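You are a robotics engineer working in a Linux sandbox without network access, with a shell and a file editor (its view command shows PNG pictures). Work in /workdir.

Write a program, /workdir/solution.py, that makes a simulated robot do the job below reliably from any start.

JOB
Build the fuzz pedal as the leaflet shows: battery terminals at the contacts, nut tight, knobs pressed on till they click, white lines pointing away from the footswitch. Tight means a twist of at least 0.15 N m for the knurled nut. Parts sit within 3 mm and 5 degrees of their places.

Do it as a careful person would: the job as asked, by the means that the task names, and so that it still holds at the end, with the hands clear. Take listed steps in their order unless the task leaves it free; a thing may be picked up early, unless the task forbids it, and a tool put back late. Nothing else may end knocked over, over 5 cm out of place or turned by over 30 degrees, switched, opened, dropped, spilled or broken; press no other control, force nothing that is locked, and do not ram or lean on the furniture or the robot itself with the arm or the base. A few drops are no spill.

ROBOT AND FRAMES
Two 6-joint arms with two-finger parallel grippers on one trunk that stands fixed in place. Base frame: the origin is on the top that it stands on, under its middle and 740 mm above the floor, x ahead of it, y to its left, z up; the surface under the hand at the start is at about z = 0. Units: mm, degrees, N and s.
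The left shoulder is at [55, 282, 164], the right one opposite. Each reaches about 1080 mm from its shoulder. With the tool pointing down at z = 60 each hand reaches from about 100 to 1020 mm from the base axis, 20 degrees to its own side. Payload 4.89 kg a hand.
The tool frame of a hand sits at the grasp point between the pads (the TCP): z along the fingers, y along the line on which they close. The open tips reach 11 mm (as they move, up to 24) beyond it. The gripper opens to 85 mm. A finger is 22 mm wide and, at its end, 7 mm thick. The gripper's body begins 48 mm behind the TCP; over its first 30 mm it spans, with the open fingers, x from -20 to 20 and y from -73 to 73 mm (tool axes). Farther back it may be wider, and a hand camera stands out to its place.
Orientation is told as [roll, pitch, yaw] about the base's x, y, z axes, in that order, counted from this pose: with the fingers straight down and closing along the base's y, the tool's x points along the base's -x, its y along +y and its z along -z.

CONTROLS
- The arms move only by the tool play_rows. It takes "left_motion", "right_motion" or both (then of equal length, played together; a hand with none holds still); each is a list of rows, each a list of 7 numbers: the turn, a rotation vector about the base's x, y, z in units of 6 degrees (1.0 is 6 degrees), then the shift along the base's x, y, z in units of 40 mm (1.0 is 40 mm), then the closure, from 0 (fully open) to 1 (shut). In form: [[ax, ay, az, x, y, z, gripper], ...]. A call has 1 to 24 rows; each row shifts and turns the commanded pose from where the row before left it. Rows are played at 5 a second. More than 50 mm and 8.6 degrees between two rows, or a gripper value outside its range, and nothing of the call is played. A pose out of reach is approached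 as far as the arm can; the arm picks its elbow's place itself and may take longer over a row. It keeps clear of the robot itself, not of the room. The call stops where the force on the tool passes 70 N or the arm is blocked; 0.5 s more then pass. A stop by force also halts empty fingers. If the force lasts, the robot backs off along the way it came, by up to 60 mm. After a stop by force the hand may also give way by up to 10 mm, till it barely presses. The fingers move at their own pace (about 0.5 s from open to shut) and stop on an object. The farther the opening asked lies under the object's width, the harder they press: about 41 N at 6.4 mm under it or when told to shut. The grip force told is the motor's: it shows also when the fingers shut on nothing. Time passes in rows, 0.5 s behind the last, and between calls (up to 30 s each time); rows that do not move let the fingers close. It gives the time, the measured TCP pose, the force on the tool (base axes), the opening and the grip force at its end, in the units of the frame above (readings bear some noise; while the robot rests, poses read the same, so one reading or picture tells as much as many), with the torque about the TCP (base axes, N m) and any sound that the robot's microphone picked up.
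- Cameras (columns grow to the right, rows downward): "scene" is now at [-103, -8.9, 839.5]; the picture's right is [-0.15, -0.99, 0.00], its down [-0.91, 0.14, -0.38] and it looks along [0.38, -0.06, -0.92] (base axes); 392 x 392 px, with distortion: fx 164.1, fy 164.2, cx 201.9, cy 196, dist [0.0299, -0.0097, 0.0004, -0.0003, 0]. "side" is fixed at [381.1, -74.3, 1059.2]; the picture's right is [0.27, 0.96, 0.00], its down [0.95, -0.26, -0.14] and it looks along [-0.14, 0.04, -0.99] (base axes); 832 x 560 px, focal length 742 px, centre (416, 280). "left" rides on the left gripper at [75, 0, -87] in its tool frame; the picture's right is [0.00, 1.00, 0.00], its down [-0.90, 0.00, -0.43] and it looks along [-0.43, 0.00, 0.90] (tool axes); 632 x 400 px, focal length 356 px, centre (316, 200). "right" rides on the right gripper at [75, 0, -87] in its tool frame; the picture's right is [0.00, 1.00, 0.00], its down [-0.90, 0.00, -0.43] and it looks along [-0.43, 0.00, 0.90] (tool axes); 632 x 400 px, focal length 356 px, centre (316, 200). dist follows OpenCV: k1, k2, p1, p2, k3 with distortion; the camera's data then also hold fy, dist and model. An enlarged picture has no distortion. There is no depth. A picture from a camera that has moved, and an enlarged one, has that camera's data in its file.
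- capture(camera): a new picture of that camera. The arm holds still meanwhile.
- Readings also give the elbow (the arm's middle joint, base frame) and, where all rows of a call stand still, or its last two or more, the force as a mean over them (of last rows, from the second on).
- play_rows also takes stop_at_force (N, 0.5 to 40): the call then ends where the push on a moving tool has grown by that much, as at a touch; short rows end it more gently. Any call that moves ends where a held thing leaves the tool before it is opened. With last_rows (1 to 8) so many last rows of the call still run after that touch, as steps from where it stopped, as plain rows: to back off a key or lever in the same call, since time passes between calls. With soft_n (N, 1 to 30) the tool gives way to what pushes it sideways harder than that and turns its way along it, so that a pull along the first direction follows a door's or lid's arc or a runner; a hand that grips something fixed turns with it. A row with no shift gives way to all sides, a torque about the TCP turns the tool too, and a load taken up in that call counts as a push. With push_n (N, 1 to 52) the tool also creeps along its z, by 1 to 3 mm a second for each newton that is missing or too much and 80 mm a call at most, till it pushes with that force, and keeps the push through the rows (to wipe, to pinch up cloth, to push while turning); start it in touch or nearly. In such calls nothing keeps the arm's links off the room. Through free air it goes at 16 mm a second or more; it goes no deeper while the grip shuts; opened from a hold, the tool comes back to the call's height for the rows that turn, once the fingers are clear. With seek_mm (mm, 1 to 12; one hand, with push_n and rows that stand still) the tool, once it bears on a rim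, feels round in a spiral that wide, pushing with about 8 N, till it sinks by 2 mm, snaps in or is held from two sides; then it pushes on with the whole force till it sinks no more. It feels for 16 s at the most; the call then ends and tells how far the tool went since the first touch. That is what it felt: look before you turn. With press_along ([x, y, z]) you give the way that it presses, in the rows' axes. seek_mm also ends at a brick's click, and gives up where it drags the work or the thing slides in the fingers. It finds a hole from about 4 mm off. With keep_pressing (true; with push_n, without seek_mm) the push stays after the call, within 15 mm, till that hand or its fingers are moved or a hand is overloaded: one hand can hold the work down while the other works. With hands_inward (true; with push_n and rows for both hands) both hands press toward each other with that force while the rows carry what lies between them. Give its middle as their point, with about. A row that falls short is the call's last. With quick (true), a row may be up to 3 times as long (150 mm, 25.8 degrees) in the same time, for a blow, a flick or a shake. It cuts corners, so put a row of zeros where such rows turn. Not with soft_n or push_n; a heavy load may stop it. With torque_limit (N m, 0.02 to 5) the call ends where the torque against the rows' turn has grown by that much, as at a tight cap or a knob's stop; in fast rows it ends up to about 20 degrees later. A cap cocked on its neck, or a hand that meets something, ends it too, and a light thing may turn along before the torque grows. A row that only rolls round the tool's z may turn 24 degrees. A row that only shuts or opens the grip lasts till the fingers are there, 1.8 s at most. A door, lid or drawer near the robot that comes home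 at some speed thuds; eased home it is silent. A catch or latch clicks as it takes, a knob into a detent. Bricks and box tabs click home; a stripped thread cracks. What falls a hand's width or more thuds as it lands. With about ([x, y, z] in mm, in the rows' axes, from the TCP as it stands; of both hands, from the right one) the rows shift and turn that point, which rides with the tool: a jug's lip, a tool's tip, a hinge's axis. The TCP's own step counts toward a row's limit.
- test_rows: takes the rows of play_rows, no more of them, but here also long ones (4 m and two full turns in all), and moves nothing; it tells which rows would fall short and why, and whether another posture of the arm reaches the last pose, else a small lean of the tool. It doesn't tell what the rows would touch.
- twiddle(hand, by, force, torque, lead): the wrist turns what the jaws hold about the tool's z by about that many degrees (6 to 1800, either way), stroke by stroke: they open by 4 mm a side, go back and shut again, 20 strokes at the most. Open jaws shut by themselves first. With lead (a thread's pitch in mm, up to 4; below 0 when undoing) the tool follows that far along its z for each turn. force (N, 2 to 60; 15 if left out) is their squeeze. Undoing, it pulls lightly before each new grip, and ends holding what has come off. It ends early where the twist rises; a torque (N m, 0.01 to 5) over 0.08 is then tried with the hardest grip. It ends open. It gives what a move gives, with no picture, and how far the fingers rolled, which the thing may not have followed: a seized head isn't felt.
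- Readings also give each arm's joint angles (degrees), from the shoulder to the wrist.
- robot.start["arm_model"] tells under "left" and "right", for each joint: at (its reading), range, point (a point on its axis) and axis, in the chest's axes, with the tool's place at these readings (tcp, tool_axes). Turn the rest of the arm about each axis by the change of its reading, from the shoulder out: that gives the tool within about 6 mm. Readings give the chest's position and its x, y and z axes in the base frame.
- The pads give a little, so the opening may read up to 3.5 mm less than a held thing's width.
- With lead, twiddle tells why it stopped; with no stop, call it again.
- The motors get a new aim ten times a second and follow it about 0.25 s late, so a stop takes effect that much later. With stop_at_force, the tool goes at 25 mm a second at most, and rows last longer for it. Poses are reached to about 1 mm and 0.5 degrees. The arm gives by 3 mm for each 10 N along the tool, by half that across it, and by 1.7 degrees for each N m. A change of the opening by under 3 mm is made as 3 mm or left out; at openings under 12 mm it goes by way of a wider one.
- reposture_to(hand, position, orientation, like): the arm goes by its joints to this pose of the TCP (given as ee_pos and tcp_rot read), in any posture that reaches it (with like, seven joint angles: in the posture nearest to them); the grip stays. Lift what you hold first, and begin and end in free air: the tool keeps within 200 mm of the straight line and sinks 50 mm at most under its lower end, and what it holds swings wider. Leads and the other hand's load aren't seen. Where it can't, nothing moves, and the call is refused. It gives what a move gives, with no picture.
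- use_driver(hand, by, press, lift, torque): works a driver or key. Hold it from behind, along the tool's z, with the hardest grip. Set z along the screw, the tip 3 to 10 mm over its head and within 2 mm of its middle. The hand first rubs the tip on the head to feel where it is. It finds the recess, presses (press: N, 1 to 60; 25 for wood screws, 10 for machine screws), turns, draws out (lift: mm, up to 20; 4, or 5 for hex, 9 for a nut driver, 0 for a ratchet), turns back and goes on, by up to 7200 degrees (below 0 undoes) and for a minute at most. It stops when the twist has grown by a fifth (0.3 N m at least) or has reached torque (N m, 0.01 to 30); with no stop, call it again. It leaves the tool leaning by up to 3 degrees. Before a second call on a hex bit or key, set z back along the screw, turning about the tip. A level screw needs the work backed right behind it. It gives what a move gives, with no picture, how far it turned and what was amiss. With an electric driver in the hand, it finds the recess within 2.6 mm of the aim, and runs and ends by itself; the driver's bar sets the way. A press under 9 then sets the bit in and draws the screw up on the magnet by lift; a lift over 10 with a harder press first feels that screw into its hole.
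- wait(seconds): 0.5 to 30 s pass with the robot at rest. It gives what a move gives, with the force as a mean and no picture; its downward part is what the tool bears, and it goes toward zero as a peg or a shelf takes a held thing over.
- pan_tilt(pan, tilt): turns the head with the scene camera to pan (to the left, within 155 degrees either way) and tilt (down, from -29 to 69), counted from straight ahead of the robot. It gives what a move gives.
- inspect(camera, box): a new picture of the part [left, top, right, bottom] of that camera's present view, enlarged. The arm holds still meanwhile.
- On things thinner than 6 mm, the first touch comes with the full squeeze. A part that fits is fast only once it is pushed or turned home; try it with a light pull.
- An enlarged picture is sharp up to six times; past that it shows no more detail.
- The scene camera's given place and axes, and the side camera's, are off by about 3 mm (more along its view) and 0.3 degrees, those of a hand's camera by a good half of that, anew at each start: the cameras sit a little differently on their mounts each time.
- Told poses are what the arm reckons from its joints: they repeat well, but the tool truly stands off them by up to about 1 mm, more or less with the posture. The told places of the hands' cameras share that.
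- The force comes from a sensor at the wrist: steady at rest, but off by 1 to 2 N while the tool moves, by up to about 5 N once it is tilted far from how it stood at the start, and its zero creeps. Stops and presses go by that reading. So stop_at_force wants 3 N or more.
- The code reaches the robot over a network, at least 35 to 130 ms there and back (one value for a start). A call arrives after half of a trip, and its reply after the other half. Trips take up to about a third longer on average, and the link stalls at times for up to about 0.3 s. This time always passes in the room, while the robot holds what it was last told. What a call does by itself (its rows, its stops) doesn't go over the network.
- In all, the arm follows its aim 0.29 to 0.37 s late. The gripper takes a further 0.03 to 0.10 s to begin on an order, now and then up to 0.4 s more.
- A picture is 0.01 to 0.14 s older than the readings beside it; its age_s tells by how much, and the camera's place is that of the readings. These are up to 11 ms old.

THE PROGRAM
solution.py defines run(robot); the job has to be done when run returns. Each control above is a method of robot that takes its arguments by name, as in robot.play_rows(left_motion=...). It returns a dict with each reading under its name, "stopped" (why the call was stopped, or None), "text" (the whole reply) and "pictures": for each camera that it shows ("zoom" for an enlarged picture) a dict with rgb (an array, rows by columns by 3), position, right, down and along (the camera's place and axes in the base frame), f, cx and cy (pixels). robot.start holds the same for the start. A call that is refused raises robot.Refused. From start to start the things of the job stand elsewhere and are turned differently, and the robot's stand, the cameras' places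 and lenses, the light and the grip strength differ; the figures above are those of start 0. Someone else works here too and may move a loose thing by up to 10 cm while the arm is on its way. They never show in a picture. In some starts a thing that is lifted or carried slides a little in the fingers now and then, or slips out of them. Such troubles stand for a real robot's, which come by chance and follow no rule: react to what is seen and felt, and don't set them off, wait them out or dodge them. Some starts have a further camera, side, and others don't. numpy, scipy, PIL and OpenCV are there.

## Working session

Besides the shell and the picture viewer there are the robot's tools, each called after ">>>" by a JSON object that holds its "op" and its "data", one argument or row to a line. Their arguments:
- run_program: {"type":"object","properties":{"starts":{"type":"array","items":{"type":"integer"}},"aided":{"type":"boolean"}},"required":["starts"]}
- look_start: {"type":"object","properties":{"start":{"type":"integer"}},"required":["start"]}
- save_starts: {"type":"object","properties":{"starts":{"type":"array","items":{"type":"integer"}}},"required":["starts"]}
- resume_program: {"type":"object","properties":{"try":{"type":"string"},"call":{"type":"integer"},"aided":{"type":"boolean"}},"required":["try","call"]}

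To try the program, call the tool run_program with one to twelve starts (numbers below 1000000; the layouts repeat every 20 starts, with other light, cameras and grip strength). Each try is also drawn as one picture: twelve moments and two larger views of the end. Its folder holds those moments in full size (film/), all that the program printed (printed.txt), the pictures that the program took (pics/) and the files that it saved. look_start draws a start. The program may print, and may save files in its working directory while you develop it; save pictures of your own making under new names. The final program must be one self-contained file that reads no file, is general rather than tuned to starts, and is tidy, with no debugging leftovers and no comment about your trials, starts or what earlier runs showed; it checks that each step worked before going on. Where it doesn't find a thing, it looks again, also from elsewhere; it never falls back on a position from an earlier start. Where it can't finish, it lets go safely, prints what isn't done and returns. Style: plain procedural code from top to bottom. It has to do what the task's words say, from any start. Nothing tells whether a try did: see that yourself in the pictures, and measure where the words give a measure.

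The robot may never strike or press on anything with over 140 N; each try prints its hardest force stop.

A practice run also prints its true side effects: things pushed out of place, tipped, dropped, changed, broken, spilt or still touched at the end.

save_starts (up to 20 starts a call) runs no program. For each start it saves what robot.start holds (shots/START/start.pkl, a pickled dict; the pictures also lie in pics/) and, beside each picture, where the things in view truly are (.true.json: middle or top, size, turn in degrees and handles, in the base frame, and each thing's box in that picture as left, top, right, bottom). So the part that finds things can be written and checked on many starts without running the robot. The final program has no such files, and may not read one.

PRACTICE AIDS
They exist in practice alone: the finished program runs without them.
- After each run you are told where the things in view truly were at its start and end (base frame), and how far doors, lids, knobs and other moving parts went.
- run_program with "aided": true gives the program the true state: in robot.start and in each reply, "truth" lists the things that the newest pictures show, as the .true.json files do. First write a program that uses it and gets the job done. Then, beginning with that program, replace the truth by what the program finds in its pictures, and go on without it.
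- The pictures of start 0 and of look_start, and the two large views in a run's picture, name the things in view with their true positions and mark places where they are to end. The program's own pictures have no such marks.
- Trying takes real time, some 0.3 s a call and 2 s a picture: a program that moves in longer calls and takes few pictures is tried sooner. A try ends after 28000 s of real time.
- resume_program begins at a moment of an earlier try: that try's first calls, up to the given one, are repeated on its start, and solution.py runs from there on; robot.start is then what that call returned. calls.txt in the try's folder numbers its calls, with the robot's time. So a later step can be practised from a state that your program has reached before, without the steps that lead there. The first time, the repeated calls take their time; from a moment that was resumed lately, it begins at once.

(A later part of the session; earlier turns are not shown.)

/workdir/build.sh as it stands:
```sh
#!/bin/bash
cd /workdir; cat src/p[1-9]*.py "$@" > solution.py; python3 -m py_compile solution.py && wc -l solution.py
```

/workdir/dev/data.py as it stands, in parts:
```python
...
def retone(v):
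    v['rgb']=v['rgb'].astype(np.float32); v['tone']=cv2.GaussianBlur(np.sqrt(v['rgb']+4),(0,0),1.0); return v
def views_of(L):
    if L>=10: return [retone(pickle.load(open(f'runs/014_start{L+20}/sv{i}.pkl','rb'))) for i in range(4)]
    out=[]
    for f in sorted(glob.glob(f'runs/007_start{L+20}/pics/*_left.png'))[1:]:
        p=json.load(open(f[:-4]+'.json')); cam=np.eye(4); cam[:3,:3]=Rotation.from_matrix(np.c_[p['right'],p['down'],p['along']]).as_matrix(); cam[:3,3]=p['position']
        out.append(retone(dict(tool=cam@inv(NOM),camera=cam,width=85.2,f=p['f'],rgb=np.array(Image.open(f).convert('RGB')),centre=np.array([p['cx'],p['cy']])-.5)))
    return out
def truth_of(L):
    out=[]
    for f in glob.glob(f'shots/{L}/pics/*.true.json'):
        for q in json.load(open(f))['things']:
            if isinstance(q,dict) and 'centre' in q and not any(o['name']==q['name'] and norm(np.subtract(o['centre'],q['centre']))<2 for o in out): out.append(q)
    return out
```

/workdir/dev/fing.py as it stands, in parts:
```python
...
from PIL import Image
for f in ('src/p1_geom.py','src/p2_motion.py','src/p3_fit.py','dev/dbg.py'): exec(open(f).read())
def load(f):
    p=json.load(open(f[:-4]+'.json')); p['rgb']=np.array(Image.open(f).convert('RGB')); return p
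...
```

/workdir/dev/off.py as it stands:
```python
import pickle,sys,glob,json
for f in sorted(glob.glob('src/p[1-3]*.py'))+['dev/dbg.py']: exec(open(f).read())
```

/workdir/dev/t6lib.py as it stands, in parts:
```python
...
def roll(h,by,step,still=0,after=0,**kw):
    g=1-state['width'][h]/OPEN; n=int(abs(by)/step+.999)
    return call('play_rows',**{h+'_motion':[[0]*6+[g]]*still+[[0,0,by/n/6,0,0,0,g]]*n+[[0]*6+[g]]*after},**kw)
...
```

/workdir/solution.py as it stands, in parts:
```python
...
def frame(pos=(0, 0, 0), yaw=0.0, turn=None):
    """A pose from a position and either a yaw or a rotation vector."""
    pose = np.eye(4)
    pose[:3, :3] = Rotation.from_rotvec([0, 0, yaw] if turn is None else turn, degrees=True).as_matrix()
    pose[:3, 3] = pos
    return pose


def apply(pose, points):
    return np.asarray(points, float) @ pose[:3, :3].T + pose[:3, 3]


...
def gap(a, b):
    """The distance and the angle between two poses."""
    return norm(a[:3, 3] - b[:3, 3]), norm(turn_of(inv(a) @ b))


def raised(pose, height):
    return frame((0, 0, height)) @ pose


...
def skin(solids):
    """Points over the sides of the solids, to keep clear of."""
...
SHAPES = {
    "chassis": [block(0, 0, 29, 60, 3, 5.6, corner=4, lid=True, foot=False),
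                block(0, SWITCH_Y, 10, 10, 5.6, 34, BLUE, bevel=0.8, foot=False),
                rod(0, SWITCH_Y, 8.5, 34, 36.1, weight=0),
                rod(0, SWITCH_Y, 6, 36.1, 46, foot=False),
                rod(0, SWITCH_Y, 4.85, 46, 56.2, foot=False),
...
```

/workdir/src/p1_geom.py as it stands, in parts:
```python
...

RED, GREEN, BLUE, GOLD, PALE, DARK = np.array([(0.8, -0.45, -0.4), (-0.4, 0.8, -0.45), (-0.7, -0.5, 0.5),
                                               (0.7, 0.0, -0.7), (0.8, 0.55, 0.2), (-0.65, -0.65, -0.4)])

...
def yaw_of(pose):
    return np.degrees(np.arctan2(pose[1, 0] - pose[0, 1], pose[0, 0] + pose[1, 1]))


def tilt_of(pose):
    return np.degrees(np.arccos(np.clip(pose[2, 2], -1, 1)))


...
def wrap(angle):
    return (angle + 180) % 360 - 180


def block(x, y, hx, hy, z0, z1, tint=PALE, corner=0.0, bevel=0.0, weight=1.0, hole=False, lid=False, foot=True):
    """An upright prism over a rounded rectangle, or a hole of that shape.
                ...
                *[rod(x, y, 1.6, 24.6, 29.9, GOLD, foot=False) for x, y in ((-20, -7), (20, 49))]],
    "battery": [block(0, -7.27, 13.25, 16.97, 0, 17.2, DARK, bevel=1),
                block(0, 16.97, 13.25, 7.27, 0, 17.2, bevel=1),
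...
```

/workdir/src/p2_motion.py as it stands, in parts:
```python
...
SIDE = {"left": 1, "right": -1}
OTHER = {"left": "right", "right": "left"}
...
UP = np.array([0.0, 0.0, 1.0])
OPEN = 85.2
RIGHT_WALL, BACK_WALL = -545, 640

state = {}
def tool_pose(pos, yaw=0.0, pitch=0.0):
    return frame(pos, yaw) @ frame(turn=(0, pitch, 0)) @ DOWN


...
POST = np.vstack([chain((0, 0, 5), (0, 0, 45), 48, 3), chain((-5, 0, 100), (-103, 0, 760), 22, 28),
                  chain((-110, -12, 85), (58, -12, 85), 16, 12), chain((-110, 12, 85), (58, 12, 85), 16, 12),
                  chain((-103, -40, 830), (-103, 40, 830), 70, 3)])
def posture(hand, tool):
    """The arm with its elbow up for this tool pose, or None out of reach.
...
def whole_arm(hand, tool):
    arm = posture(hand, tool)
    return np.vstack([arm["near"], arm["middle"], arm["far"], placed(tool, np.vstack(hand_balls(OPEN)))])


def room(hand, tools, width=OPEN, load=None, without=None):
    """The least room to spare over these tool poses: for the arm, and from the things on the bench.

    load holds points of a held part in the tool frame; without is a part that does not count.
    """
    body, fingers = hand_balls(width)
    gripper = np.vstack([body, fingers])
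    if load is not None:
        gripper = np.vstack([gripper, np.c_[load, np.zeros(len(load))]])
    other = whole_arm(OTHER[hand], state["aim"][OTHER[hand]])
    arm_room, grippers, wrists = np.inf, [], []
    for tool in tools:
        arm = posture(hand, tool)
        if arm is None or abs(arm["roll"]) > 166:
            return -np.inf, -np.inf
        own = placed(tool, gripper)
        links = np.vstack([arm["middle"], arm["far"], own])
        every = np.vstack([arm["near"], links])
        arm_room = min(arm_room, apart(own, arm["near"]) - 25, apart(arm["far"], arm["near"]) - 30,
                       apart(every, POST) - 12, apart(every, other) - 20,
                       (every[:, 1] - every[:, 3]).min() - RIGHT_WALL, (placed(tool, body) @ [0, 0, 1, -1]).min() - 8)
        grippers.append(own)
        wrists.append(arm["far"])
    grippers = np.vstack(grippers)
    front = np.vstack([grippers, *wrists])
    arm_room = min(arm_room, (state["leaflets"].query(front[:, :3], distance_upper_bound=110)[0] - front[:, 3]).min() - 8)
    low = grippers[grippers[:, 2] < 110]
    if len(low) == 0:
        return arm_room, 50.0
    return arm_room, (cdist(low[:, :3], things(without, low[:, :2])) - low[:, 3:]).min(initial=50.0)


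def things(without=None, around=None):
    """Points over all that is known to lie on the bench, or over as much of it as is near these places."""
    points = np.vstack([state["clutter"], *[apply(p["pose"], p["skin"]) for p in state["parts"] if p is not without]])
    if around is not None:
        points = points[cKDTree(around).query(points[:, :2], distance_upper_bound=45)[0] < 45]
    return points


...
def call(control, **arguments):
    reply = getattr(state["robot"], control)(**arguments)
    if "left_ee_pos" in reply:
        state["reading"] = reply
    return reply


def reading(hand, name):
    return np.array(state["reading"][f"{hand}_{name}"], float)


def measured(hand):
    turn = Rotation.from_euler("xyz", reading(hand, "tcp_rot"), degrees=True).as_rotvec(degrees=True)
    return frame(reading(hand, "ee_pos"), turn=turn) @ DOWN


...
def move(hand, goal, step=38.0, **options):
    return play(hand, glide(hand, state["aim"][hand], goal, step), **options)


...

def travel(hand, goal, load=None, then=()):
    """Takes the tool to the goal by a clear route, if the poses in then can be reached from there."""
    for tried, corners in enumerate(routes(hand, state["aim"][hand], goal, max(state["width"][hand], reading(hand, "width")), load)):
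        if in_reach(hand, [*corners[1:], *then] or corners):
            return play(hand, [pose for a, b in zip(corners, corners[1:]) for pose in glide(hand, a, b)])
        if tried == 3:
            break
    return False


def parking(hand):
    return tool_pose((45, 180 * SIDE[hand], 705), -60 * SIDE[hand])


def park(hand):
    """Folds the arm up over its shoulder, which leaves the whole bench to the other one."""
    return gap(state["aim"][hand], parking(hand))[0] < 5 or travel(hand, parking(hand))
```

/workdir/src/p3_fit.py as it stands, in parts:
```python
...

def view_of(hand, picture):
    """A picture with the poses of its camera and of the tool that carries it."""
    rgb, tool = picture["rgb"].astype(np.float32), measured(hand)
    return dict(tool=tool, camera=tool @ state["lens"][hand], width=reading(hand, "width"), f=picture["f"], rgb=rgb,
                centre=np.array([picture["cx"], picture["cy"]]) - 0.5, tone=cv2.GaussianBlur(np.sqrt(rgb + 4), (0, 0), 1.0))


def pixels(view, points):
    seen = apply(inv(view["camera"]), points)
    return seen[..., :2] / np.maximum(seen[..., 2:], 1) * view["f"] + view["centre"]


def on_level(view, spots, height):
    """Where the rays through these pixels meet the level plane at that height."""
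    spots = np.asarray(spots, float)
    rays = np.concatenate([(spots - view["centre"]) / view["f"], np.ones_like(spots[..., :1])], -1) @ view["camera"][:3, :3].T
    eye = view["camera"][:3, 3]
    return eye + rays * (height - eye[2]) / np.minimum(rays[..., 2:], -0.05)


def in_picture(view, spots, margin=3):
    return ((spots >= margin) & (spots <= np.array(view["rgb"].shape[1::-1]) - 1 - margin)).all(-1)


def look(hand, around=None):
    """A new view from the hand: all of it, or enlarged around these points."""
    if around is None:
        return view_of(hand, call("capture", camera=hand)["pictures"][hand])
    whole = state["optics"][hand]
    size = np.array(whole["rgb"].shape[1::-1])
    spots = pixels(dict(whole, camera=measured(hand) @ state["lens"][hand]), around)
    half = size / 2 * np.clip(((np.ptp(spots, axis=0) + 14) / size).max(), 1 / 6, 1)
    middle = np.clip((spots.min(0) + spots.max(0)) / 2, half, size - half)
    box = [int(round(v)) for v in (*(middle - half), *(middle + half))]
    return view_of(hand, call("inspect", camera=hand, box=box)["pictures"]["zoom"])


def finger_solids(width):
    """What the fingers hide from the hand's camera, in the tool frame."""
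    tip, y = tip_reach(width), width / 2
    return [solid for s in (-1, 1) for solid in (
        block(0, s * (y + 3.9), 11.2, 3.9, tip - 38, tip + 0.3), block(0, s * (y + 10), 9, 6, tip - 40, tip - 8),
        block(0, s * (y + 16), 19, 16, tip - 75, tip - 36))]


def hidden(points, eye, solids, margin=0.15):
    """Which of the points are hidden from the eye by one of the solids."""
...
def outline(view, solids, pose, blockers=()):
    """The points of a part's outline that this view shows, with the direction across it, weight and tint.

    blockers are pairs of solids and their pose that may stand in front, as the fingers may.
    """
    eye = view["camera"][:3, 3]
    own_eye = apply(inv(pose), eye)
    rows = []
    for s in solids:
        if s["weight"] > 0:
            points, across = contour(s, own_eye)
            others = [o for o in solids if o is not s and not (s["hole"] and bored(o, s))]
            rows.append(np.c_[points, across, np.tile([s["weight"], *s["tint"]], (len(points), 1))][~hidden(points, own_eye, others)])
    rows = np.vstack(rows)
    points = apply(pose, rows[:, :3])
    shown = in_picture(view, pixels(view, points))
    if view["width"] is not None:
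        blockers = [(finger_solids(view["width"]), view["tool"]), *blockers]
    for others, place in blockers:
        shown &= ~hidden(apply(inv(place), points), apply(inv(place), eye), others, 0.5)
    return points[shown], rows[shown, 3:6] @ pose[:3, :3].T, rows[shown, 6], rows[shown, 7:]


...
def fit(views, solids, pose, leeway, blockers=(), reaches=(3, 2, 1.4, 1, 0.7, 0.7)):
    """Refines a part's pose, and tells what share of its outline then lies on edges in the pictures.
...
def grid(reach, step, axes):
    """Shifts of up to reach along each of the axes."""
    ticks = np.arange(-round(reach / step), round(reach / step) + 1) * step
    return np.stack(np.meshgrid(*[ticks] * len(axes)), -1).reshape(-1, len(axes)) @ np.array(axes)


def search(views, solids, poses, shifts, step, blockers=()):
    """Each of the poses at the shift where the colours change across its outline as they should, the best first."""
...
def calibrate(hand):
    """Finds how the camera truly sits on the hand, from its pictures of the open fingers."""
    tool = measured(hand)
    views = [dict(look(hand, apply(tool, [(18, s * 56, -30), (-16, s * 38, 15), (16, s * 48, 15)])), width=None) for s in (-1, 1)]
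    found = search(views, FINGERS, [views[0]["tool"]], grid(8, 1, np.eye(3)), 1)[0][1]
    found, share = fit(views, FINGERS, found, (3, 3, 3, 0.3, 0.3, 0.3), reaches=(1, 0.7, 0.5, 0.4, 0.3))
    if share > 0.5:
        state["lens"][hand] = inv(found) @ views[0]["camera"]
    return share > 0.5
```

```bash
cd /workdir && python3 - <<'E'
s=open('src/p3_fit.py').read()
a=s.index('def view_of'); b=s.index('def pixels')
s=s[:a]+'''LENS = frame((75, 0, -87), turn=(0, -25.53, 0)) @ frame(yaw=90)


def view_from(hand, tool, picture):
    """A picture's optics with the pose of the camera, and with what the hand itself puts in the way."""
    own = [(finger_solids(reading(hand, "width")), tool)]
    if state["held"]:
        own.append((state["held"]["solids"], tool @ state["held"]["pose"]))
    return dict(tool=tool, camera=tool @ state["lens"][hand], own=own, f=picture["f"],
                centre=np.array([picture["cx"], picture["cy"]]) - 0.5, size=np.array(picture["rgb"].shape[1::-1]))


'''+s[b:]
s=s.replace('''np.array(view["rgb"].shape[1::-1]) - 1 - margin''','''view["size"] - 1 - margin''')
a=s.index('def look('); b=s.index('def finger_solids')
s=s[:a]+'''def look(hand, around=None):
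    """A new view from the hand: all of it, or enlarged around these points."""
    if around is None:
        picture = call("capture", camera=hand)["pictures"][hand]
    else:
        whole = view_from(hand, measured(hand), state["robot"].start["pictures"][hand])
        spots, size = pixels(whole, around), whole["size"]
        half = size / 2 * np.clip(((np.ptp(spots, axis=0) + 14) / size).max(), 1 / 6, 1)
        middle = np.clip((spots.min(0) + spots.max(0)) / 2, half, size - half)
        picture = call("inspect", camera=hand, box=[int(round(v)) for v in (*(middle - half), *(middle + half))])["pictures"]["zoom"]
    tone = cv2.GaussianBlur(np.sqrt(picture["rgb"].astype(np.float32) + 4), (0, 0), 1.0)
    return dict(view_from(hand, measured(hand), picture), tone=tone)


'''+s[b:]
s=s.replace('''    if view["width"] is not None:
        blockers = [(finger_solids(view["width"]), view["tool"]), *blockers]
    for others, place in blockers:
        shown &= ~hidden(apply(inv(place), points), apply(inv(place), eye), others, 0.5)''','''    for others, place in (*view["own"], *blockers):
        if others is not solids:
            shown &= ~hidden(apply(inv(place), points), apply(inv(place), eye), others, 0.5)''')
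s=s.replace("width=None) for s in (-1, 1)]","own=[]) for s in (-1, 1)]")
open('src/p3_fit.py','w').write(s)
s=open('src/p2_motion.py').read()
s=s.replace("RIGHT_WALL, BACK_WALL = -545, 640","RIGHT_WALL = -545")
s=s.replace('''other = whole_arm(OTHER[hand], state["aim"][OTHER[hand]])''','''other = whole_arm(OTHER[hand], state["aim"][OTHER[hand]] if hand == state["hand"] else parking(OTHER[hand]))''')
open('src/p2_motion.py','w').write(s)
E
cat > src/p4_find.py <<'E'


# ---------------------------------------------------------------------------------------------
# Finding the parts and the obstacles
# ---------------------------------------------------------------------------------------------

CELL = 3.0
CELLS = np.stack(np.meshgrid(np.arange(-60, 660, CELL), np.arange(-510, 510, CELL), indexing="ij"), -1)
LEVEL = np.eye(3)[:2]
STILL = np.zeros((1, 3))

# The patch that gives a part away: its colour, its area, and its middle in the part's frame.
PATCHES = {"shell": ("red", 8000, (0, 0, 28)), "board": ("green", 3100, (0, 0, 2)), "chassis": ("pale", 7000, (0, 0, 6)),
           "battery": ("pale", 480, (0, 17, 14)), "nut": ("pale", 480, (0, 0, 8)), "knob": ("dark", 290, (0, 0, 9))}

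OVERVIEWS = [tool_pose((x, y, 340), 0, pitch) for x, y, pitch in ((330, 150, 0), (240, 150, 25), (240, -190, 25), (330, -190, 0))]
CLOSER_VIEWS = [tool_pose((x, y, 230), 0, pitch) for x, y, pitch in (
    (350, -340, 0), (260, -250, 35), (350, -110, 0), (220, -90, 35), (220, 110, 35), (350, 110, 0), (350, 300, 0), (280, 260, 35))]


def new_part(name):
    return dict(name=name, solids=SHAPES[name], skin=skin(SHAPES[name]), patch=PATCHES[name], pose=None)


def corners_of(part, pose, margin):
    low, high = part["skin"].min(0) - margin, part["skin"].max(0) + margin
    return apply(pose, (low + high) / 2 + grid(1, 1, np.diag(high - low) / 2))


def neighbours(part, pose):
    """The solids of the other parts that stand near enough to hide some of this one."""
    return [(p["solids"], p["pose"]) for p in on_bench() if p is not part and gap(p["pose"], pose)[0] < 130]


def covered(view, bodies, margin):
    """The pixels that are covered by these pairs of solids and their pose."""
    mask = np.zeros(view["size"][::-1], np.uint8)
    for solids, pose in bodies:
        for s in solids:
            points = apply(pose, s["mid"] + grid(1, 1, np.diag(s["half"] + margin)))
            points = points[apply(inv(view["camera"]), points)[:, 2] > 5]
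            if len(points) > 2:
                cv2.fillConvexPoly(mask, cv2.convexHull(pixels(view, points).astype(np.int32)), 1)
    return mask > 0


def colours(view):
    """The pixels of each colour that matters, judged against the bench. The hand is left out."""
    sight = ~covered(view, view["own"], 1.5)
    logs = 2 * np.log(view["tone"])
    blue = logs[..., 2] - logs[..., 0]
    logs = logs - np.median(logs[sight & (blue > np.percentile(blue[sight], 80) - 0.25)], axis=0)
    blue, light = logs[..., 2] - logs[..., 0], logs.mean(2)
    green = 1.5 * (logs[..., 1] - light)
    masks = dict(any=sight, bench=(np.abs(blue) < 0.22) & (np.abs(green) < 0.15) & (light > -1.1) & (light < 0.55),
                 red=blue < -1.3, green=green > 0.3, dark=(light < -0.75) & (blue < -0.18) & (np.abs(green) < 0.2),
                 pale=((blue < -0.25) & (blue > -0.95) & (light > -0.25)) | (light > 0.6))
    return {name: mask & sight for name, mask in masks.items()}


def laid_flat(view, mask):
    """The cells of the bench that lie under these pixels."""
    spots = pixels(view, np.dstack([CELLS, np.zeros(CELLS.shape[:2])])).astype(np.float32)
    return cv2.remap(mask.astype(np.float32), spots, None, cv2.INTER_LINEAR) > 0.5


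def spread(cells, reach):
    return cv2.distanceTransform((~cells).astype(np.uint8), cv2.DIST_L2, 5) * CELL <= reach


def behind(bare):
    """The cells beyond the open bench, where the leaflets stand."""
    _, labels, stats, _ = cv2.connectedComponentsWithStats(bare.astype(np.uint8))
    bench = bare & (stats[labels, cv2.CC_STAT_AREA] > 8000 / CELL ** 2)
    return spread(~spread(bench, 60), 60) & (CELLS[..., 0] > 330)


def at_feet(places):
    """Whether these places lie at the foot of an arm or of the robot's post."""
    return np.any([norm(places - (x, y), axis=-1) < radius for x, y, radius in ((60, 420, 85), (60, -420, 85), (0, 0, 60))], axis=0)


def chart(views):
    """Maps the leaflets, and all else on the bench that is no known part."""
    seen, bare = np.zeros((2, *CELLS.shape[:2]), bool)
    for view in views:
        masks = colours(view)
        seen |= laid_flat(view, masks["any"])
        bare |= laid_flat(view, masks["any"] & (masks["bench"] | covered(view, [(p["solids"], p["pose"]) for p in on_bench()], 3)))
    tall = spread(behind(bare), 25) & ~bare
    low = cv2.morphologyEx((seen & ~bare & ~tall & ~at_feet(CELLS)).astype(np.uint8), cv2.MORPH_OPEN, np.ones((3, 3))) > 0
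    rims = CELLS[low & spread(~low, 2 * CELL)]
    state["clutter"] = np.vstack([np.c_[rims, np.full(len(rims), z)] for z in (4, 11, 18)])
    tops = np.dstack([CELLS, np.minimum(np.cumsum(tall, axis=0) * CELL * LEAFLET_SLOPE, LEAFLET_HEIGHT)])[::2, ::2][tall[::2, ::2]]
    columns = np.vstack([tops - depth * UP for depth in np.arange(0, LEAFLET_HEIGHT, 9)])
    state["leaflets"] = cKDTree(columns[columns[:, 2] > 0])


LEAFLET_SLOPE, LEAFLET_HEIGHT = 2.75, 270


def patches(view, masks, beyond, part):
    """Patches of the part's colour and about its size, the likeliest first: their place, and how unsure it is."""
    colour, area, middle = part["patch"]
    mask = masks[colour] & ~covered(view, [(p["solids"], p["pose"]) for p in on_bench()], 1.5)
    mask = cv2.morphologyEx(mask.astype(np.uint8), cv2.MORPH_CLOSE, np.ones((3 if area < 1000 else 7,) * 2))
    found = []
    for rim in cv2.findContours(mask, cv2.RETR_EXTERNAL, cv2.CHAIN_APPROX_SIMPLE)[0]:
        rim = cv2.convexHull(rim)[:, 0]
        hull = on_level(view, rim, middle[2])[:, :2].astype(np.float32)
        size = cv2.contourArea(hull)
        if 0.4 < size / area < 2.6 and in_picture(view, rim, 1).all():
            place = np.array(cv2.minAreaRect(hull)[0])
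            if not at_feet(place) and cdist([place], beyond).min(initial=99) > CELL:
                found.append((abs(np.log(size / area)), np.r_[place, middle[2]], 4 + abs(size - area) ** 0.5 / 2.5))
    return [patch[1:] for patch in sorted(found, key=lambda patch: patch[0])]


def leeway_of(part):
    """How a part on the bench may lie otherwise than thought. Only the board may be propped up."""
    return (5, 5, 3, 6, 6, 8) if part["name"] == "board" else (5, 5, 0.3, 0.2, 0.2, 8)


def distinct(found):
    """The three best of the scored poses that are turned differently."""
    chosen = []
    for score, pose in found:
        if all(gap(pose, other)[1] > 25 for _, other in chosen):
            chosen.append((score, pose))
    return chosen[:3]


def lie_of(view, part, place, reach):
    """How the part lies with its patch near that place: the score of its outline, and its pose."""
    solids, blockers = part["solids"], neighbours(part, frame(place))
    size = np.ptp(part["skin"], axis=0).max()
    step = float(np.clip(size / 28, 1.0, 4))
    plain = [s for s in solids if s["half"].max() > size / 18]
    poses = [frame(place, yaw) @ frame(-np.array(part["patch"][2])) for yaw in range(0, 1 if part["name"] == "nut" else 360, 8)]
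    found = distinct(search([view], plain, poses, grid(reach, step, LEVEL), step, blockers))
    if part["name"] == "board":
        leans = [frame((0, 0, 0.55 * tilt), turn=tilt * frame(yaw=way)[:3, 0]) for tilt in (14, 28) for way in range(0, 360, 45)]
        propped = [pose @ lean for _, pose in found for lean in leans]
        found += search([view], plain, propped, grid(12, step, LEVEL), step, blockers)[:3]
    fitted = [fit([view], solids, pose, leeway_of(part), blockers, (2 * step, 1.5 * step, step, 1.5, 1, 1))[0] for _, pose in found]
    return search([view], solids, fitted, STILL, 0.8, blockers)[0]


def scan(hand):
    """Looks for the parts whose place is not known in the hand's present view, and gives that view."""
    view = look(hand)
    masks = colours(view)
    beyond = CELLS[behind(laid_flat(view, masks["bench"]))]
    missed = set()
    for part in state["parts"]:
        if part["pose"] is None and part["name"] not in missed:
            radius = norm(part["skin"][:, :2] - part["patch"][2][:2], axis=1).max()
            for place, reach in patches(view, masks, beyond, part)[:3]:
                score, pose = lie_of(look(hand, place + grid(1, 1, LEVEL) * (radius + reach + 6)), part, place, reach)
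                if score > 0.5:
                    part["pose"] = pose
                    break
            else:
                missed.add(part["name"])
    return view


def survey(hand):
    """Finds all parts and obstacles anew from high above."""
    views = []
    for tool in OVERVIEWS if state["aim"][hand][1, 3] > 0 else OVERVIEWS[::-1]:
        if travel(hand, tool):
            if not views:
                for part in state["parts"]:
                    part["pose"] = None
            views.append(scan(hand))
    if len(views) == len(OVERVIEWS):
        chart(views)
E
python3 - <<'E'
s=open('/workdir/src/p2_motion.py').read()
s=s.replace('''def things(without=None, around=None):
    """Points over all that is known to lie on the bench, or over as much of it as is near these places."""
    points = np.vstack([state["clutter"], *[apply(p["pose"], p["skin"]) for p in state["parts"] if p is not without]])''','''def on_bench():
    """The parts on the bench whose place is known."""
    return [part for part in state["parts"] if part["pose"] is not None]


def things(without=None, around=None):
    """Points over all that is known to lie on the bench, or over as much of it as is near these places."""
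    points = np.vstack([state["clutter"], *[apply(p["pose"], p["skin"]) for p in on_bench() if p is not without]])''')
s=s.replace('''def travel(hand, goal, load=None, then=()):
    """Takes the tool to the goal by a clear route, if the poses in then can be reached from there."""
''','''def load():
    """Points over the part in the hand, in the tool frame."""
    return apply(state["held"]["pose"], state["held"]["skin"][::3]) if state["held"] else None


def travel(hand, goal, then=()):
    """Takes the tool to the goal by a clear route, if the poses in then can be reached from there."""
''').replace('''reading(hand, "width")), load)):''','''reading(hand, "width")), load())):''')
open('/workdir/src/p2_motion.py','w').write(s)
E
cat > dev/s1.py <<'E'

import pickle,time
NAMES={'pedal chassis':'chassis','block battery':'battery','circuit board':'board','pedal shell':'shell','knurled nut':'nut','pointer knob':'knob'}
LOG=[]
_look=look
def look(hand,around=None):
    v=_look(hand,around); LOG.append(dict(v,tone=np.clip(v['tone']*15,0,255).astype(np.uint8),zoom=around is not None)); return v
_lie=lie_of
def lie_of(view,part,place,reach):
    r=_lie(view,part,place,reach); LOG[-1].update(name=part['name'],place=place,reach=reach,result=r,known=[(p['name'],p['pose']) for p in on_bench()]); return r
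def run(robot):
    state.update(robot=robot, reading=robot.start, parts=[new_part(n) for n in (*PATCHES,'knob','knob')], clutter=np.zeros((0,3)), leaflets=cKDTree([[5000,0,0]]),held=None,hand='right')
    state['width']={h:OPEN for h in SIDE}
    state['aim']={h:measured(h) for h in SIDE}
    state['lens']={h:LENS for h in SIDE}
    for h in SIDE:
        a=state['aim'][h]; move(h,raised(a,max(0,345-a[2,3])))
    park('right'); state['hand']='left'
    travel('left',OVERVIEWS[0]); ok=calibrate('left')
    survey('left')
    pickle.dump((LOG,[(p['name'],p['pose']) for p in state['parts']]),open('log.pkl','wb'))
    print(ok,[p['name'] for p in state['parts'] if p['pose'] is None],len(LOG),round(time.process_time()))
E
./build.sh dev/s1.py; python3 -c "
exec(open('solution.py').read())
print(LENS)
import pickle; s=pickle.load(open('shots/3/start.pkl','rb')); print(s['pictures'].keys()); print([ (k,list(pickle.load(open('shots/%d/start.pkl'%k,'rb'))['pictures'])) for k in range(20)])"
```

```text
822 solution.py
[[ 2.00364113e-16 -9.02359746e-01 -4.30983630e-01  7.50000000e+01]
 [ 1.00000000e+00  2.22044605e-16  0.00000000e+00  0.00000000e+00]
 [ 9.56975899e-17 -4.30983630e-01  9.02359746e-01 -8.70000000e+01]
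 [ 0.00000000e+00  0.00000000e+00  0.00000000e+00  1.00000000e+00]]
dict_keys(['scene', 'right', 'left', 'side'])
[(0, ['scene', 'right', 'left', 'side']), (1, ['scene', 'right', 'left', 'side']), (2, ['scene', 'right', 'left', 'side']), (3, ['scene', 'right', 'left', 'side']), (4, ['scene', 'right', 'left', 'side']), (5, ['scene', 'right', 'left', 'side']), (6, ['scene', 'right', 'left', 'side']), (7, ['scene', 'right', 'left', 'side']), (8, ['scene', 'right', 'left', 'side']), (9, ['scene', 'right', 'left', 'side']), (10, ['scene', 'right', 'left', 'side']), (11, ['scene', 'right', 'left', 'side']), (12, ['scene', 'right', 'left', 'side']), (13, ['scene', 'right', 'left', 'side']), (14, ['scene', 'right', 'left', 'side']), (15, ['scene', 'right', 'left', 'side']), (16, ['scene', 'right', 'left', 'side']), (17, ['scene', 'right', 'left', 'side']), (18, ['scene', 'right', 'left', 'side']), (19, ['scene', 'right', 'left', 'side'])]
```

```bash
cd /workdir && sed -i 's/state\["robot"\].start\["pictures"\]\[hand\])/state["optics"][hand])/' src/p3_fit.py && sed -i "s/    state\['lens'\]={h:LENS for h in SIDE}/    state['lens']={h:LENS for h in SIDE}; state['optics']=robot.start['pictures']/" dev/s1.py && python3 - <<'E'
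s=open('/workdir/dev/data.py').read()
s=s.replace("v['rgb']=v['rgb'].astype(np.float32);","v['rgb']=v['rgb'].astype(np.float32); v['size']=np.array([632,400]); v['own']=[(finger_solids(85.2),v['tool'])];")
open('/workdir/dev/data.py','w').write(s)
E
cat > /tmp/a.py <<'E'
exec(open('dev/data.py').read())
cur=[None]; calls=[]
def look(hand,around=None):
    v=cur[0]
    if around is None: return v
    spots,size=pixels(v,around),v['size']
    k=float(np.clip(((np.ptp(spots,axis=0)+14)/size).max(),1/6,1)); half=size/2*k
    mid=np.clip((spots.min(0)+spots.max(0))/2,half,size-half); lo=mid-half
    rgb=cv2.warpAffine(v['rgb'],np.array([[k,0,lo[0]+k/2-.5],[0,k,lo[1]+k/2-.5]]),(632,400),flags=cv2.INTER_CUBIC|cv2.WARP_INVERSE_MAP)
    return dict(v,f=v['f']/k,centre=(v['centre']+.5-lo)/k-.5,tone=cv2.GaussianBlur(np.sqrt(np.clip(rgb,0,255)+4),(0,0),1.))
_lie=lie_of
def lie_of(view,part,place,reach):
    sc,p=_lie(view,part,place,reach); name=part['name']
    d=min((norm(np.array(q['centre'][:2])-apply(p,(0,0,14 if name=='board' else 0))[:2]),wrap(yaw_of(p)-q['yaw'])*(name!='nut')) for q in T if NAMES[q['name']]==name)
    calls.append(name[:3]+('[%.2f %.0f %.0f%s]'%(sc,*d,' t%.0f'%tilt_of(p) if tilt_of(p)>3 else '') if d[0]<12 else '(%.2f)'%sc).replace('0.','.')); return sc,p
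for L in map(int,sys.argv[1:]):
    V=views_of(L); T=[q for q in truth_of(L) if q['name'] in NAMES]; calls.clear(); t0=time.time()
    state.update(parts=[new_part(n) for n in (*PATCHES,'knob','knob')],held=None)
    for v in V: cur[0]=v; scan('left')
    chart(V)
    print(L,'%.0fs'%(time.time()-t0),*calls,'MISSING',[p['name'] for p in state['parts'] if p['pose'] is None])
    pickle.dump((state['clutter'],state['leaflets'].data,[(p['name'],p['pose']) for p in state['parts']]),open('/tmp/map%d.pkl'%L,'wb'))
E
(python3 /tmp/a.py $(seq 0 9) > /tmp/o1 2>&1 & python3 /tmp/a.py $(seq 10 19) > /tmp/o2 2>&1; wait); cat /tmp/o1 /tmp/o2
```

```text
0 4s boa[.56 2 0] cha[.85 2 -0] bat(.20) nut[.93 2 -0] kno(.31) kno[.77 3 -20] kno(.31) kno(.28) kno(.37) she[.61 2 0] bat(.44) kno[.63 3 27] kno(.23) kno[.79 2 -11] bat(.41) MISSING ['battery']
1 5s she[.65 3 0] boa[.54 0 0] bat(.22) bat(.33) nut[.93 2 0] kno[.81 4 7] kno(.69) kno(.31) kno(.32) cha[.77 2 0] bat(.40) bat(.28) kno(.34) kno(.27) kno(.34) bat[.78 2 1] kno(.35) kno(.31) kno[.84 3 9] MISSING []
2 4s cha[.76 2 -1] bat(.21) bat[.48 3 7] bat(.22) nut[.93 1 -0] kno(.29) kno[.78 1 22] kno(.29) kno(.38) kno(.68) kno(.29) kno(.38) kno(.61) boa[.62 2 -0 t14] bat[.75 2 -0] she[.69 1 -0] MISSING []
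3 3s boa[.56 3 -0] cha[.81 4 -0] kno(.51) kno(.56) kno[.84 4 -11] she[.75 4 0] bat[.40 2 8] bat(.16) nut(.26) nut[.93 2 -0] bat[.81 2 0] MISSING []
4 4s she[.73 1 -0] boa[.70 4 0] bat[.37 5 -13] bat(.20) nut[.93 3 0] kno(.66) kno(.34) kno(.72) kno(.34) kno(.23) kno(.15) cha[.77 1 -0] bat[.48 7 -19] bat(.26) bat(.28) kno(.32) kno[.68 1 -0] bat(.62) MISSING []
5 4s she[.77 2 -1] bat(.13) nut[.93 3 -0] kno(.67) kno(.63) kno(.29) kno(.24) boa[.56 3 -0 t18] cha[.78 3 -0] bat[.40 5 -20] kno(.26) kno[.62 2 43] bat(.45) MISSING ['battery']
6 3s boa[.65 2 1 t23] cha[.80 2 1] bat(.21) bat(.63) nut[.93 2 -0] kno[.78 3 12] kno[.87 2 -1] kno(.24) kno(.41) kno(.34) she[.75 3 0] kno[.87 2 -4] MISSING []
7 4s boa[.58 2 0 t3] cha[.72 2 -0] bat(.24) bat(.29) nut[.93 0 -0] kno(.26) kno(.46) kno(.14) she[.50 1 -0] bat[.43 7 20] kno[.69 1 -36] kno(.46) kno(.61) kno(.46) kno(.22) bat[.82 5 0] kno[.63 3 14] MISSING []
8 4s bat(.39) bat(.21) nut[.93 2 -0] kno(.74) kno(.43) kno(.36) boa[.55 1 2 t6] cha[.80 2 0] bat[.65 3 -0] kno(.23) kno(.28) kno(.29) kno(.36) kno[.86 2 6] kno(.36) she(.54) MISSING ['knob']
9 3s she[.70 2 -0] bat(.22) bat[.79 1 0] nut[.93 2 0] kno(.28) kno(.56) kno(.28) kno[.87 2 -2] kno(.28) kno[.86 2 -10] boa[.67 2 0] cha[.82 2 -0] MISSING []
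10 4s boa[.59 1 -0 t3] bat(.20) bat(.26) bat[.50 5 -4] nut(.30) nut(.16) nut[.92 1 0] kno(.48) kno(.26) kno(.32) cha[.79 1 0] bat[.75 1 -0] kno(.35) kno(.29) kno(.48) she[.49 1 180] kno[.63 2 -16] kno[.77 1 17] kno[.60 2 32] MISSING ['shell']
11 3s she[.65 2 1] boa[.58 3 -1 t8] bat(.33) nut[.93 0 0] kno[.79 4 2] kno(.25) kno[.84 3 15] kno(.25) kno(.77) cha[.85 1 0] bat[.74 1 1] MISSING []
12 4s cha[.72 0 -0] bat(.27) bat(.30) bat[.50 2 -7] nut(.24) nut[.93 2 0] kno(.60) kno(.29) kno[.63 3 33] kno(.29) kno(.43) kno(.49) she[.56 2 -0] boa[.55 2 -0 t29] kno(.30) kno[.58 5 31] MISSING []
13 4s boa[.54 1 0] cha(.09) bat(.15) nut[.93 2 0] kno(.35) kno(.51) kno(.35) kno(.37) she[.71 1 -0] cha[.78 2 -0] bat(.34) bat(.43) bat(.38) kno[.72 1 1] kno[.72 2 4] bat[.79 5 -1] MISSING []
14 6s cha[.78 1 -0] bat(.15) bat[.48 7 -17] bat(.43) nut[.93 0 0] kno[.66 5 162] kno(.39) kno[.71 1 7] kno(.39) kno(.40) kno(.33) boa[.53 1 0 t14] bat[.49 9 -21] bat(.28) kno(.28) kno[.77 1 -9] bat[.61 7 -0] she[.59 2 -0] MISSING []
15 5s boa[.60 1 0 t4] bat(.23) bat(.27) nut[.93 2 0] kno(.26) kno(.32) kno(.33) cha(.23) bat[.36 3 -16] bat(.38) kno[.79 1 -2] kno[.82 2 -16] kno(.53) she[.69 2 0] cha[.79 1 0] MISSING ['battery']
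16 4s bat(.21) bat[.79 3 0] nut[.93 2 0] kno(.20) kno(.34) kno[.88 2 1] kno(.20) kno(.34) kno(.67) kno(.20) kno(.34) kno(.66) boa[.55 3 0 t10] cha[.83 3 0] she[.69 0 -0] MISSING []
17 3s boa[.63 1 0] bat(.20) bat(.20) bat(.40) nut(.19) nut[.93 1 -0] kno[.84 2 -18] kno[.86 1 -8] kno[.89 1 -1] cha[.81 1 -0] bat[.80 2 -0] she[.84 1 0] MISSING []
18 4s boa[.68 2 0] cha[.85 2 -0] bat(.22) bat(.39) nut[.93 1 0] kno[.89 3 -8] kno(.25) kno(.73) kno(.25) kno[.82 2 -7] she[.61 1 -0] bat[.42 7 -20] bat(.35) MISSING ['battery']
19 3s boa[.74 2 -0] bat(.17) nut[.93 1 -0] kno(.14) kno[.89 2 -7] kno(.14) kno(.36) cha[.76 1 -0] bat[.85 2 -0] kno(.28) kno[.93 1 -13] kno(.28) kno[.87 0 -7] she[.86 1 -0] MISSING []
```

```bash
cd /workdir && ls runs/008_start0/*.png runs/008_start0/*.pkl | head -30; cat > /tmp/d.py <<'E'
exec(open('dev/data.py').read())
ims=[]
for L,i in ((0,0),(0,1),(5,1),(15,0),(15,1),(18,0),(18,1),(14,0),(12,0),(4,0)):
    v=views_of(L)[i]; q=[q for q in truth_of(L) if q['name']=='block battery'][0]
    u=pixels(v,np.array(q['centre'],float)); k=1/6
    M=np.array([[k,0,u[0]-180*k],[0,k,u[1]-180*k]])
    ims.append(cv2.warpAffine((v['rgb']/255)**.7*255,M,(360,360),flags=cv2.INTER_CUBIC|cv2.WARP_INVERSE_MAP).clip(0,255).astype(np.uint8)[:,:,::-1])
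cv2.imwrite('pics/b.png',np.vstack([np.hstack(ims[:5]),np.hstack(ims[5:])]))
E
python3 /tmp/d.py
```

```text
runs/008_start0/01_chassis.pkl
runs/008_start0/01_chassis.png
runs/008_start0/02_chassis.pkl
runs/008_start0/02_chassis.png
runs/008_start0/03_chassis.pkl
runs/008_start0/03_chassis.png
runs/008_start0/04_battery.pkl
runs/008_start0/04_battery.png
runs/008_start0/05_batterylow.pkl
runs/008_start0/05_batterylow.png
runs/008_start0/06_batteryheld.pkl
runs/008_start0/06_batteryheld.png
runs/008_start0/07_batteryheld.pkl
runs/008_start0/07_batteryheld.png
runs/008_start0/08_chassis.pkl
runs/008_start0/08_chassis.png
runs/008_start0/09_batteryheld.pkl
runs/008_start0/09_batteryheld.png
runs/008_start0/10_chassis.pkl
runs/008_start0/10_chassis.png
runs/008_start0/11_chassis.pkl
runs/008_start0/11_chassis.png
runs/008_start0/12_battery.pkl
runs/008_start0/12_battery.png
runs/008_start0/13_board.pkl
runs/008_start0/13_board.png
runs/008_start0/14_boardlow.pkl
runs/008_start0/14_boardlow.png
runs/008_start0/15_boardheld.pkl
runs/008_start0/15_boardheld.png
```

View /workdir/pics/b.png

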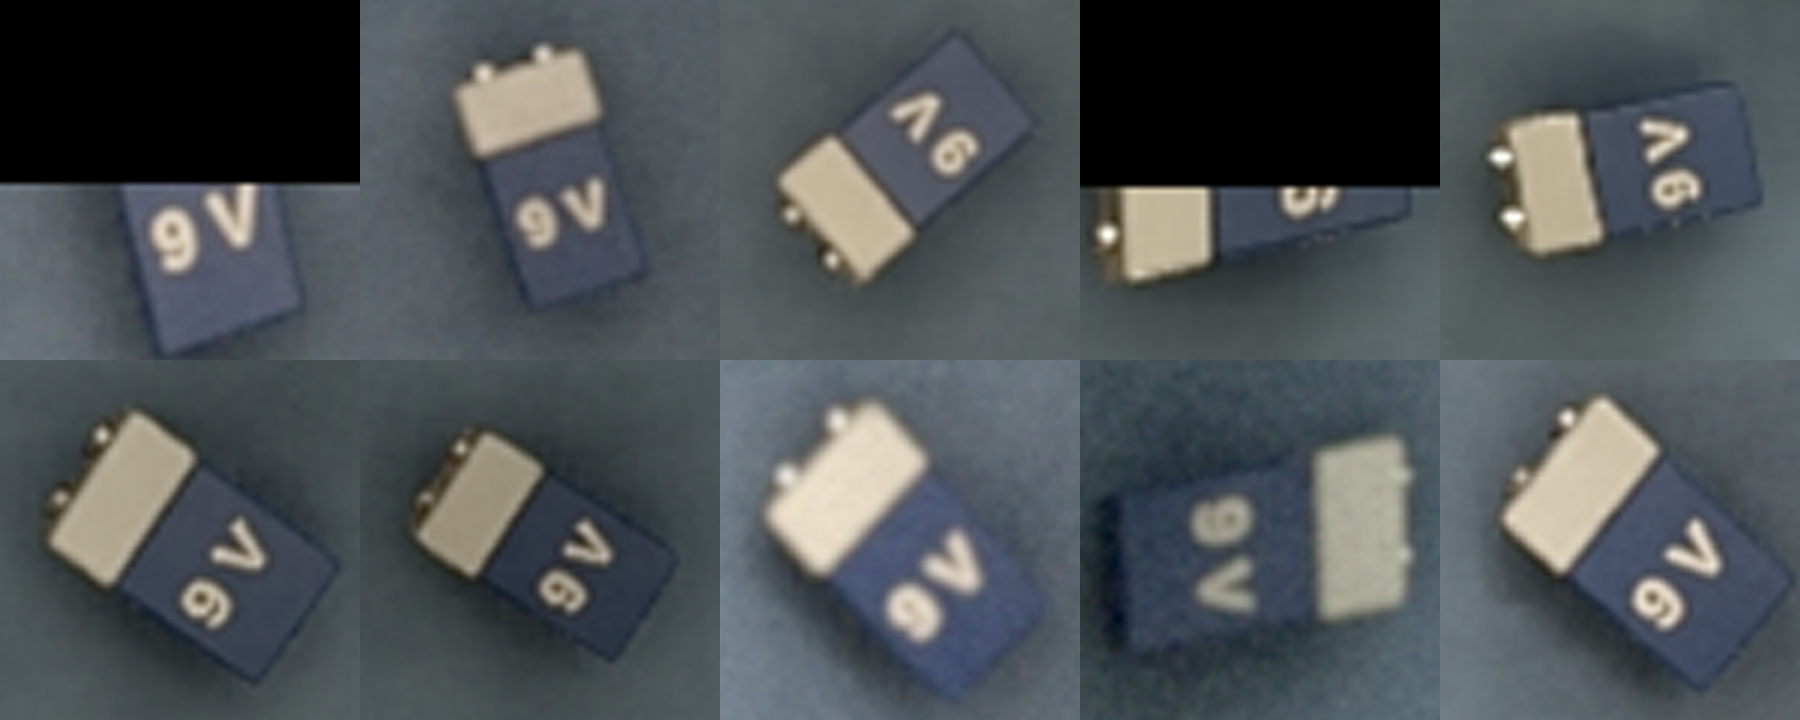

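```bash
cd /workdir && python3 - <<'E'
s=open('src/p1_geom.py').read()
s=s.replace('''RED, GREEN, BLUE, GOLD, PALE, DARK = np.array([(0.8, -0.45, -0.4), (-0.4, 0.8, -0.45), (-0.7, -0.5, 0.5),
                                               (0.7, 0.0, -0.7), (0.8, 0.55, 0.2), (-0.65, -0.65, -0.4)])''','''RED, GREEN, BLUE, NAVY, GOLD, PALE, DARK = np.array([
    (0.8, -0.45, -0.4), (-0.4, 0.8, -0.45), (-0.7, -0.5, 0.5), (0.9, -2.6, 1.7), (0.7, 0.0, -0.7), (0.8, 0.55, 0.2), (-0.65, -0.65, -0.4)])''')
s=s.replace("block(0, -7.27, 13.25, 16.97, 0, 17.2, DARK, bevel=1)","block(0, -7.27, 13.25, 16.97, 0, 17.2, NAVY, bevel=1)")
open('src/p1_geom.py','w').write(s)
s=open('src/p4_find.py').read()
s=s.replace('''    mask = masks[colour] & ~covered(view, [(p["solids"], p["pose"]) for p in on_bench()], 1.5)
    mask = cv2.morphologyEx(mask.astype(np.uint8), cv2.MORPH_CLOSE, np.ones((3 if area < 1000 else 7,) * 2))
''','''    known = covered(view, [(p["solids"], p["pose"]) for p in on_bench()], 1.5)
    mask = cv2.morphologyEx((masks[colour] & ~known).astype(np.uint8), cv2.MORPH_CLOSE, np.ones((3 if area < 1000 else 7,) * 2))
    ground = (masks["bench"] | known).astype(np.float32)
''')
s=s.replace('''            if not at_feet(place) and cdist([place], beyond).min(initial=99) > CELL:
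''','''            ring = place + (hull - place) * (1 + 7 / norm(hull - place, axis=1, keepdims=True))
            ring = np.linspace(ring, np.roll(ring, 1, axis=0), 4)
            ring = pixels(view, np.dstack([ring, np.full(ring.shape[:2], middle[2])])).astype(np.float32)
            alone = cv2.remap(ground, ring, None, cv2.INTER_LINEAR).mean() > 0.55
            if alone and not at_feet(place) and cdist([place], beyond).min(initial=99) > CELL:
''')
open('src/p4_find.py','w').write(s)
E
(python3 /tmp/a.py $(seq 0 9) > /tmp/o1 2>&1 & python3 /tmp/a.py $(seq 10 19) > /tmp/o2 2>&1; wait); cat /tmp/o1 /tmp/o2 | sed -E 's/(cha|nut|boa)\[[^]]*\] //g'
```

```text
0 3s bat(.15) kno[.77 3 -20] she[.61 2 0] bat[.61 2 -0] kno[.63 3 27] kno(.23) kno[.79 2 -11] MISSING []
1 3s she[.65 3 0] bat(.21) kno[.81 4 7] kno(.31) bat[.58 1 -2] kno(.27) kno[.80 4 -19] kno(.27) kno(.30) kno[.84 3 9] MISSING []
2 3s bat(.21) bat[.62 3 -1] kno[.78 1 22] kno[.78 2 23] kno(.32) kno(.22) she[.69 1 -0] kno[.56 1 36] MISSING []
3 2s kno[.84 4 -11] kno[.82 5 0] kno[.58 5 -33] she[.75 4 0] bat[.63 3 -1] MISSING []
4 4s she[.73 1 -0] bat[.66 6 2] kno(.23) kno(.32) kno[.68 1 -0] kno(.32) kno(.33) kno[.76 1 0] kno(.33) kno[.69 1 1] MISSING []
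5 4s she[.77 2 -1] bat(.10) kno(.24) bat[.56 5 2] kno(.26) kno[.62 2 43] kno(.26) kno(.40) kno(.30) kno[.75 2 -17] kno(.40) kno(.30) kno[.84 2 -1] MISSING []
6 3s bat(.20) kno[.78 3 12] kno[.87 2 -1] kno(.24) she[.75 3 0] bat[.62 2 -1] kno[.87 2 -4] MISSING []
7 3s bat(.21) she[.50 1 -0] bat[.45 1 -3] kno[.69 1 -36] kno(.22) bat(.24) bat(.59) kno[.63 3 14] MISSING ['knob']
8 3s bat[.67 3 2] kno(.29) kno[.90 2 1] kno(.29) kno[.85 2 3] kno(.29) kno(.26) kno(.41) MISSING ['shell', 'knob']
9 3s she[.70 2 -0] bat(.19) bat[.58 1 0] kno[.87 2 -2] kno[.86 2 -10] kno(.18) kno[.82 3 -18] MISSING []
10 3s bat(.21) bat[.72 2 -0] kno[.71 2 -24] kno(.35) she[.49 1 180] kno[.77 1 17] kno[.60 2 32] MISSING ['shell']
11 3s she[.65 2 1] bat(.23) kno[.79 4 2] kno[.84 3 15] kno[.85 2 -3] bat[.57 1 1] MISSING []
12 4s bat(.19) bat[.47 2 0] nut(.17) kno(.29) kno[.63 3 33] kno(.29) she[.56 2 -0] bat[.48 2 -2] kno(.30) kno[.58 5 31] kno(.30) MISSING ['battery', 'knob']
13 3s bat(.13) kno(.37) she[.71 1 -0] bat[.62 2 -1] kno[.72 1 1] kno[.72 2 4] kno[.77 1 -6] MISSING []
14 3s bat(.13) bat[.67 3 0] kno[.66 5 162] kno[.71 1 7] kno(.28) kno[.77 1 -9] she[.59 2 -0] MISSING []
15 3s bat(.19) kno(.32) cha(.23) bat[.57 3 0] kno[.79 1 -2] kno[.82 2 -16] she[.69 2 0] kno[.77 1 -13] MISSING []
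16 3s bat(.20) bat[.62 3 0] kno[.88 2 1] kno[.58 4 29] kno(.31) she[.69 0 -0] kno(.47) kno[.64 2 -38] MISSING []
17 3s bat(.13) bat(.19) bat(.11) nut(.19) kno[.84 2 -18] kno[.86 1 -8] kno[.89 1 -1] bat[.64 2 -0] she[.84 1 0] MISSING []
18 3s bat(.22) bat[.58 2 -1] kno[.89 3 -8] kno(.25) kno[.82 2 -7] kno(.25) kno[.77 3 4] she[.61 1 -0] MISSING []
19 3s bat(.16) kno[.89 2 -7] bat[.68 2 -0] kno[.93 1 -13] kno[.87 0 -7] she[.86 1 -0] MISSING []
```

```bash
cd /workdir && cat > /tmp/e.py <<'E'
exec(open('dev/data.py').read())
state.update(hand='left',aim={'left':tool_pose((300,100,340)),'right':parking('right')},parts=[],clutter=np.zeros((0,3)),leaflets=cKDTree([[5000,0,0]]),held=None)
def cover(P):
    xs,ys=np.arange(0,521,20),np.arange(340,-421,-20); out=np.zeros((2,len(xs),len(ys)),int)
    for x,y,p in P:
        t=tool_pose((x,y,340),0,p); v=dict(tool=t,camera=t@LENS,f=355.9,centre=np.array([315.5,199.5]),size=np.array([632,400]))
        m=covered(v,[(finger_solids(85.2),t)],1.5).astype(np.uint8)
        for b in np.vstack([whole_arm('right',parking('right')),posture('left',t)['near'],posture('left',t)['middle'],POST]):
            c=apply(inv(v['camera']),b[:3])
            if c[2]>60: cv2.circle(m,tuple(int(k) for k in pixels(v,b[:3])),int(b[3]*356/c[2]),1,-1)
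        print((x,y,p),room('left',[t])[0],room('right',[t])[0])
        for k,(r,z) in enumerate(((62,30),(14,15))):
            for i,X in enumerate(xs):
                for j,Y in enumerate(ys):
                    a=np.radians(np.arange(0,360,20)); u=pixels(v,np.c_[X+r*np.cos(a),Y+r*np.sin(a),a*0+z])
                    if in_picture(v,u).all() and not m[u[:,1].astype(int),u[:,0].astype(int)].any(): out[k,i,j]+=1
    for i in range(len(xs))[::-1]: print('%3d'%xs[i],*[''.join(str(c) if c else '.' for c in out[k,i]) for k in (0,1)],sep='  ')
cover([(350,190,0),(240,170,30),(220,-170,35),(260,-280,20),(350,-260,0),(330,-40,5)])
E
python3 /tmp/e.py
```

```text
(350, 190, 0) 170.5017855343753 51.0
(240, 170, 30) 172.26767878053647 51.0
(220, -170, 35) 124.21137005038705 23.994508918132283
(260, -280, 20) 74.28316318912144 51.0
(350, -260, 0) 84.81944310631451 44.5955324734569
(330, -40, 5) 187.96815405250078 41.93523668595299
520  ...111111111111111111111111111111111...  222221111122333322232233333211111122222
500  ...1111111111.1211111122111111111111...  222222111112333333333334444322222333333
480  ..12111111111112221112221111111111121..  222222221112333333333334444222233333333
460  111221111111111333333333111111111122111  222222222223333333333333444333333333333
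440  111222111111112333333333211222222333111  222222222222333333333333444333333333333
420  111122221111122333333332221222233332111  122222222222333333333333443333333333332
400  111122222222222233333332222333333332111  133333333333344443333333343333333333331
380  111122222222222233333322222233333331111  133333333333344443333333343333333333331
360  111112222222222233333322222233333321111  113333333333355544333333333333333333321
340  111113333333322223333322222333333322111  113333333333345544444444444444444433321
320  111113333333322223333222222333333322111  112333333333345444455444344444444333321
300  .....1222222211121111111111222222111...  112333333333345444455444444444444333322
280  .....1222222211122211122222333222111...  111333333333344444445556555444443333222
260  .....11111111...11111.1112222211111111.  ..1222222222233322223344444333332222111
240  .....11111111...11111122222222111111111  ..1222222222233322224444444333332222111
220  ....1111111111..11111123222222111111111  111122223333333333344444444333333221111
200  ....1111111111..11111133222222111111111  111111112222232222233333333322222111112
180  ...111111112111..111223332222211111....  111111122222233322233333333322222111222
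160  ..11111111222111122223333222222111.....  111111122222223333333333333322222222222
140  ...111111122222112222333322222211......  1111111222222233333333333333222222221..
120  ...11111112222222333333332222222.......  11111112222222333333333333332222222....
100  ...11111112221.......12221111111.......  11111112222222333333333333332222221....
 80  ....111111221.........122111111........  .111111222222233333333333333222222.....
 60  ....11111122...........22111111........  .1111112222222321..233333333222222.....
 40  ......111122...........221111111.......  .11111222222221.....12222222111111.....
 20  .......11222...........221111111.......  .1111122222222.......22222221111111....
  0  .........111...........111111111.......  ....1122222222.......22222221111111....
```

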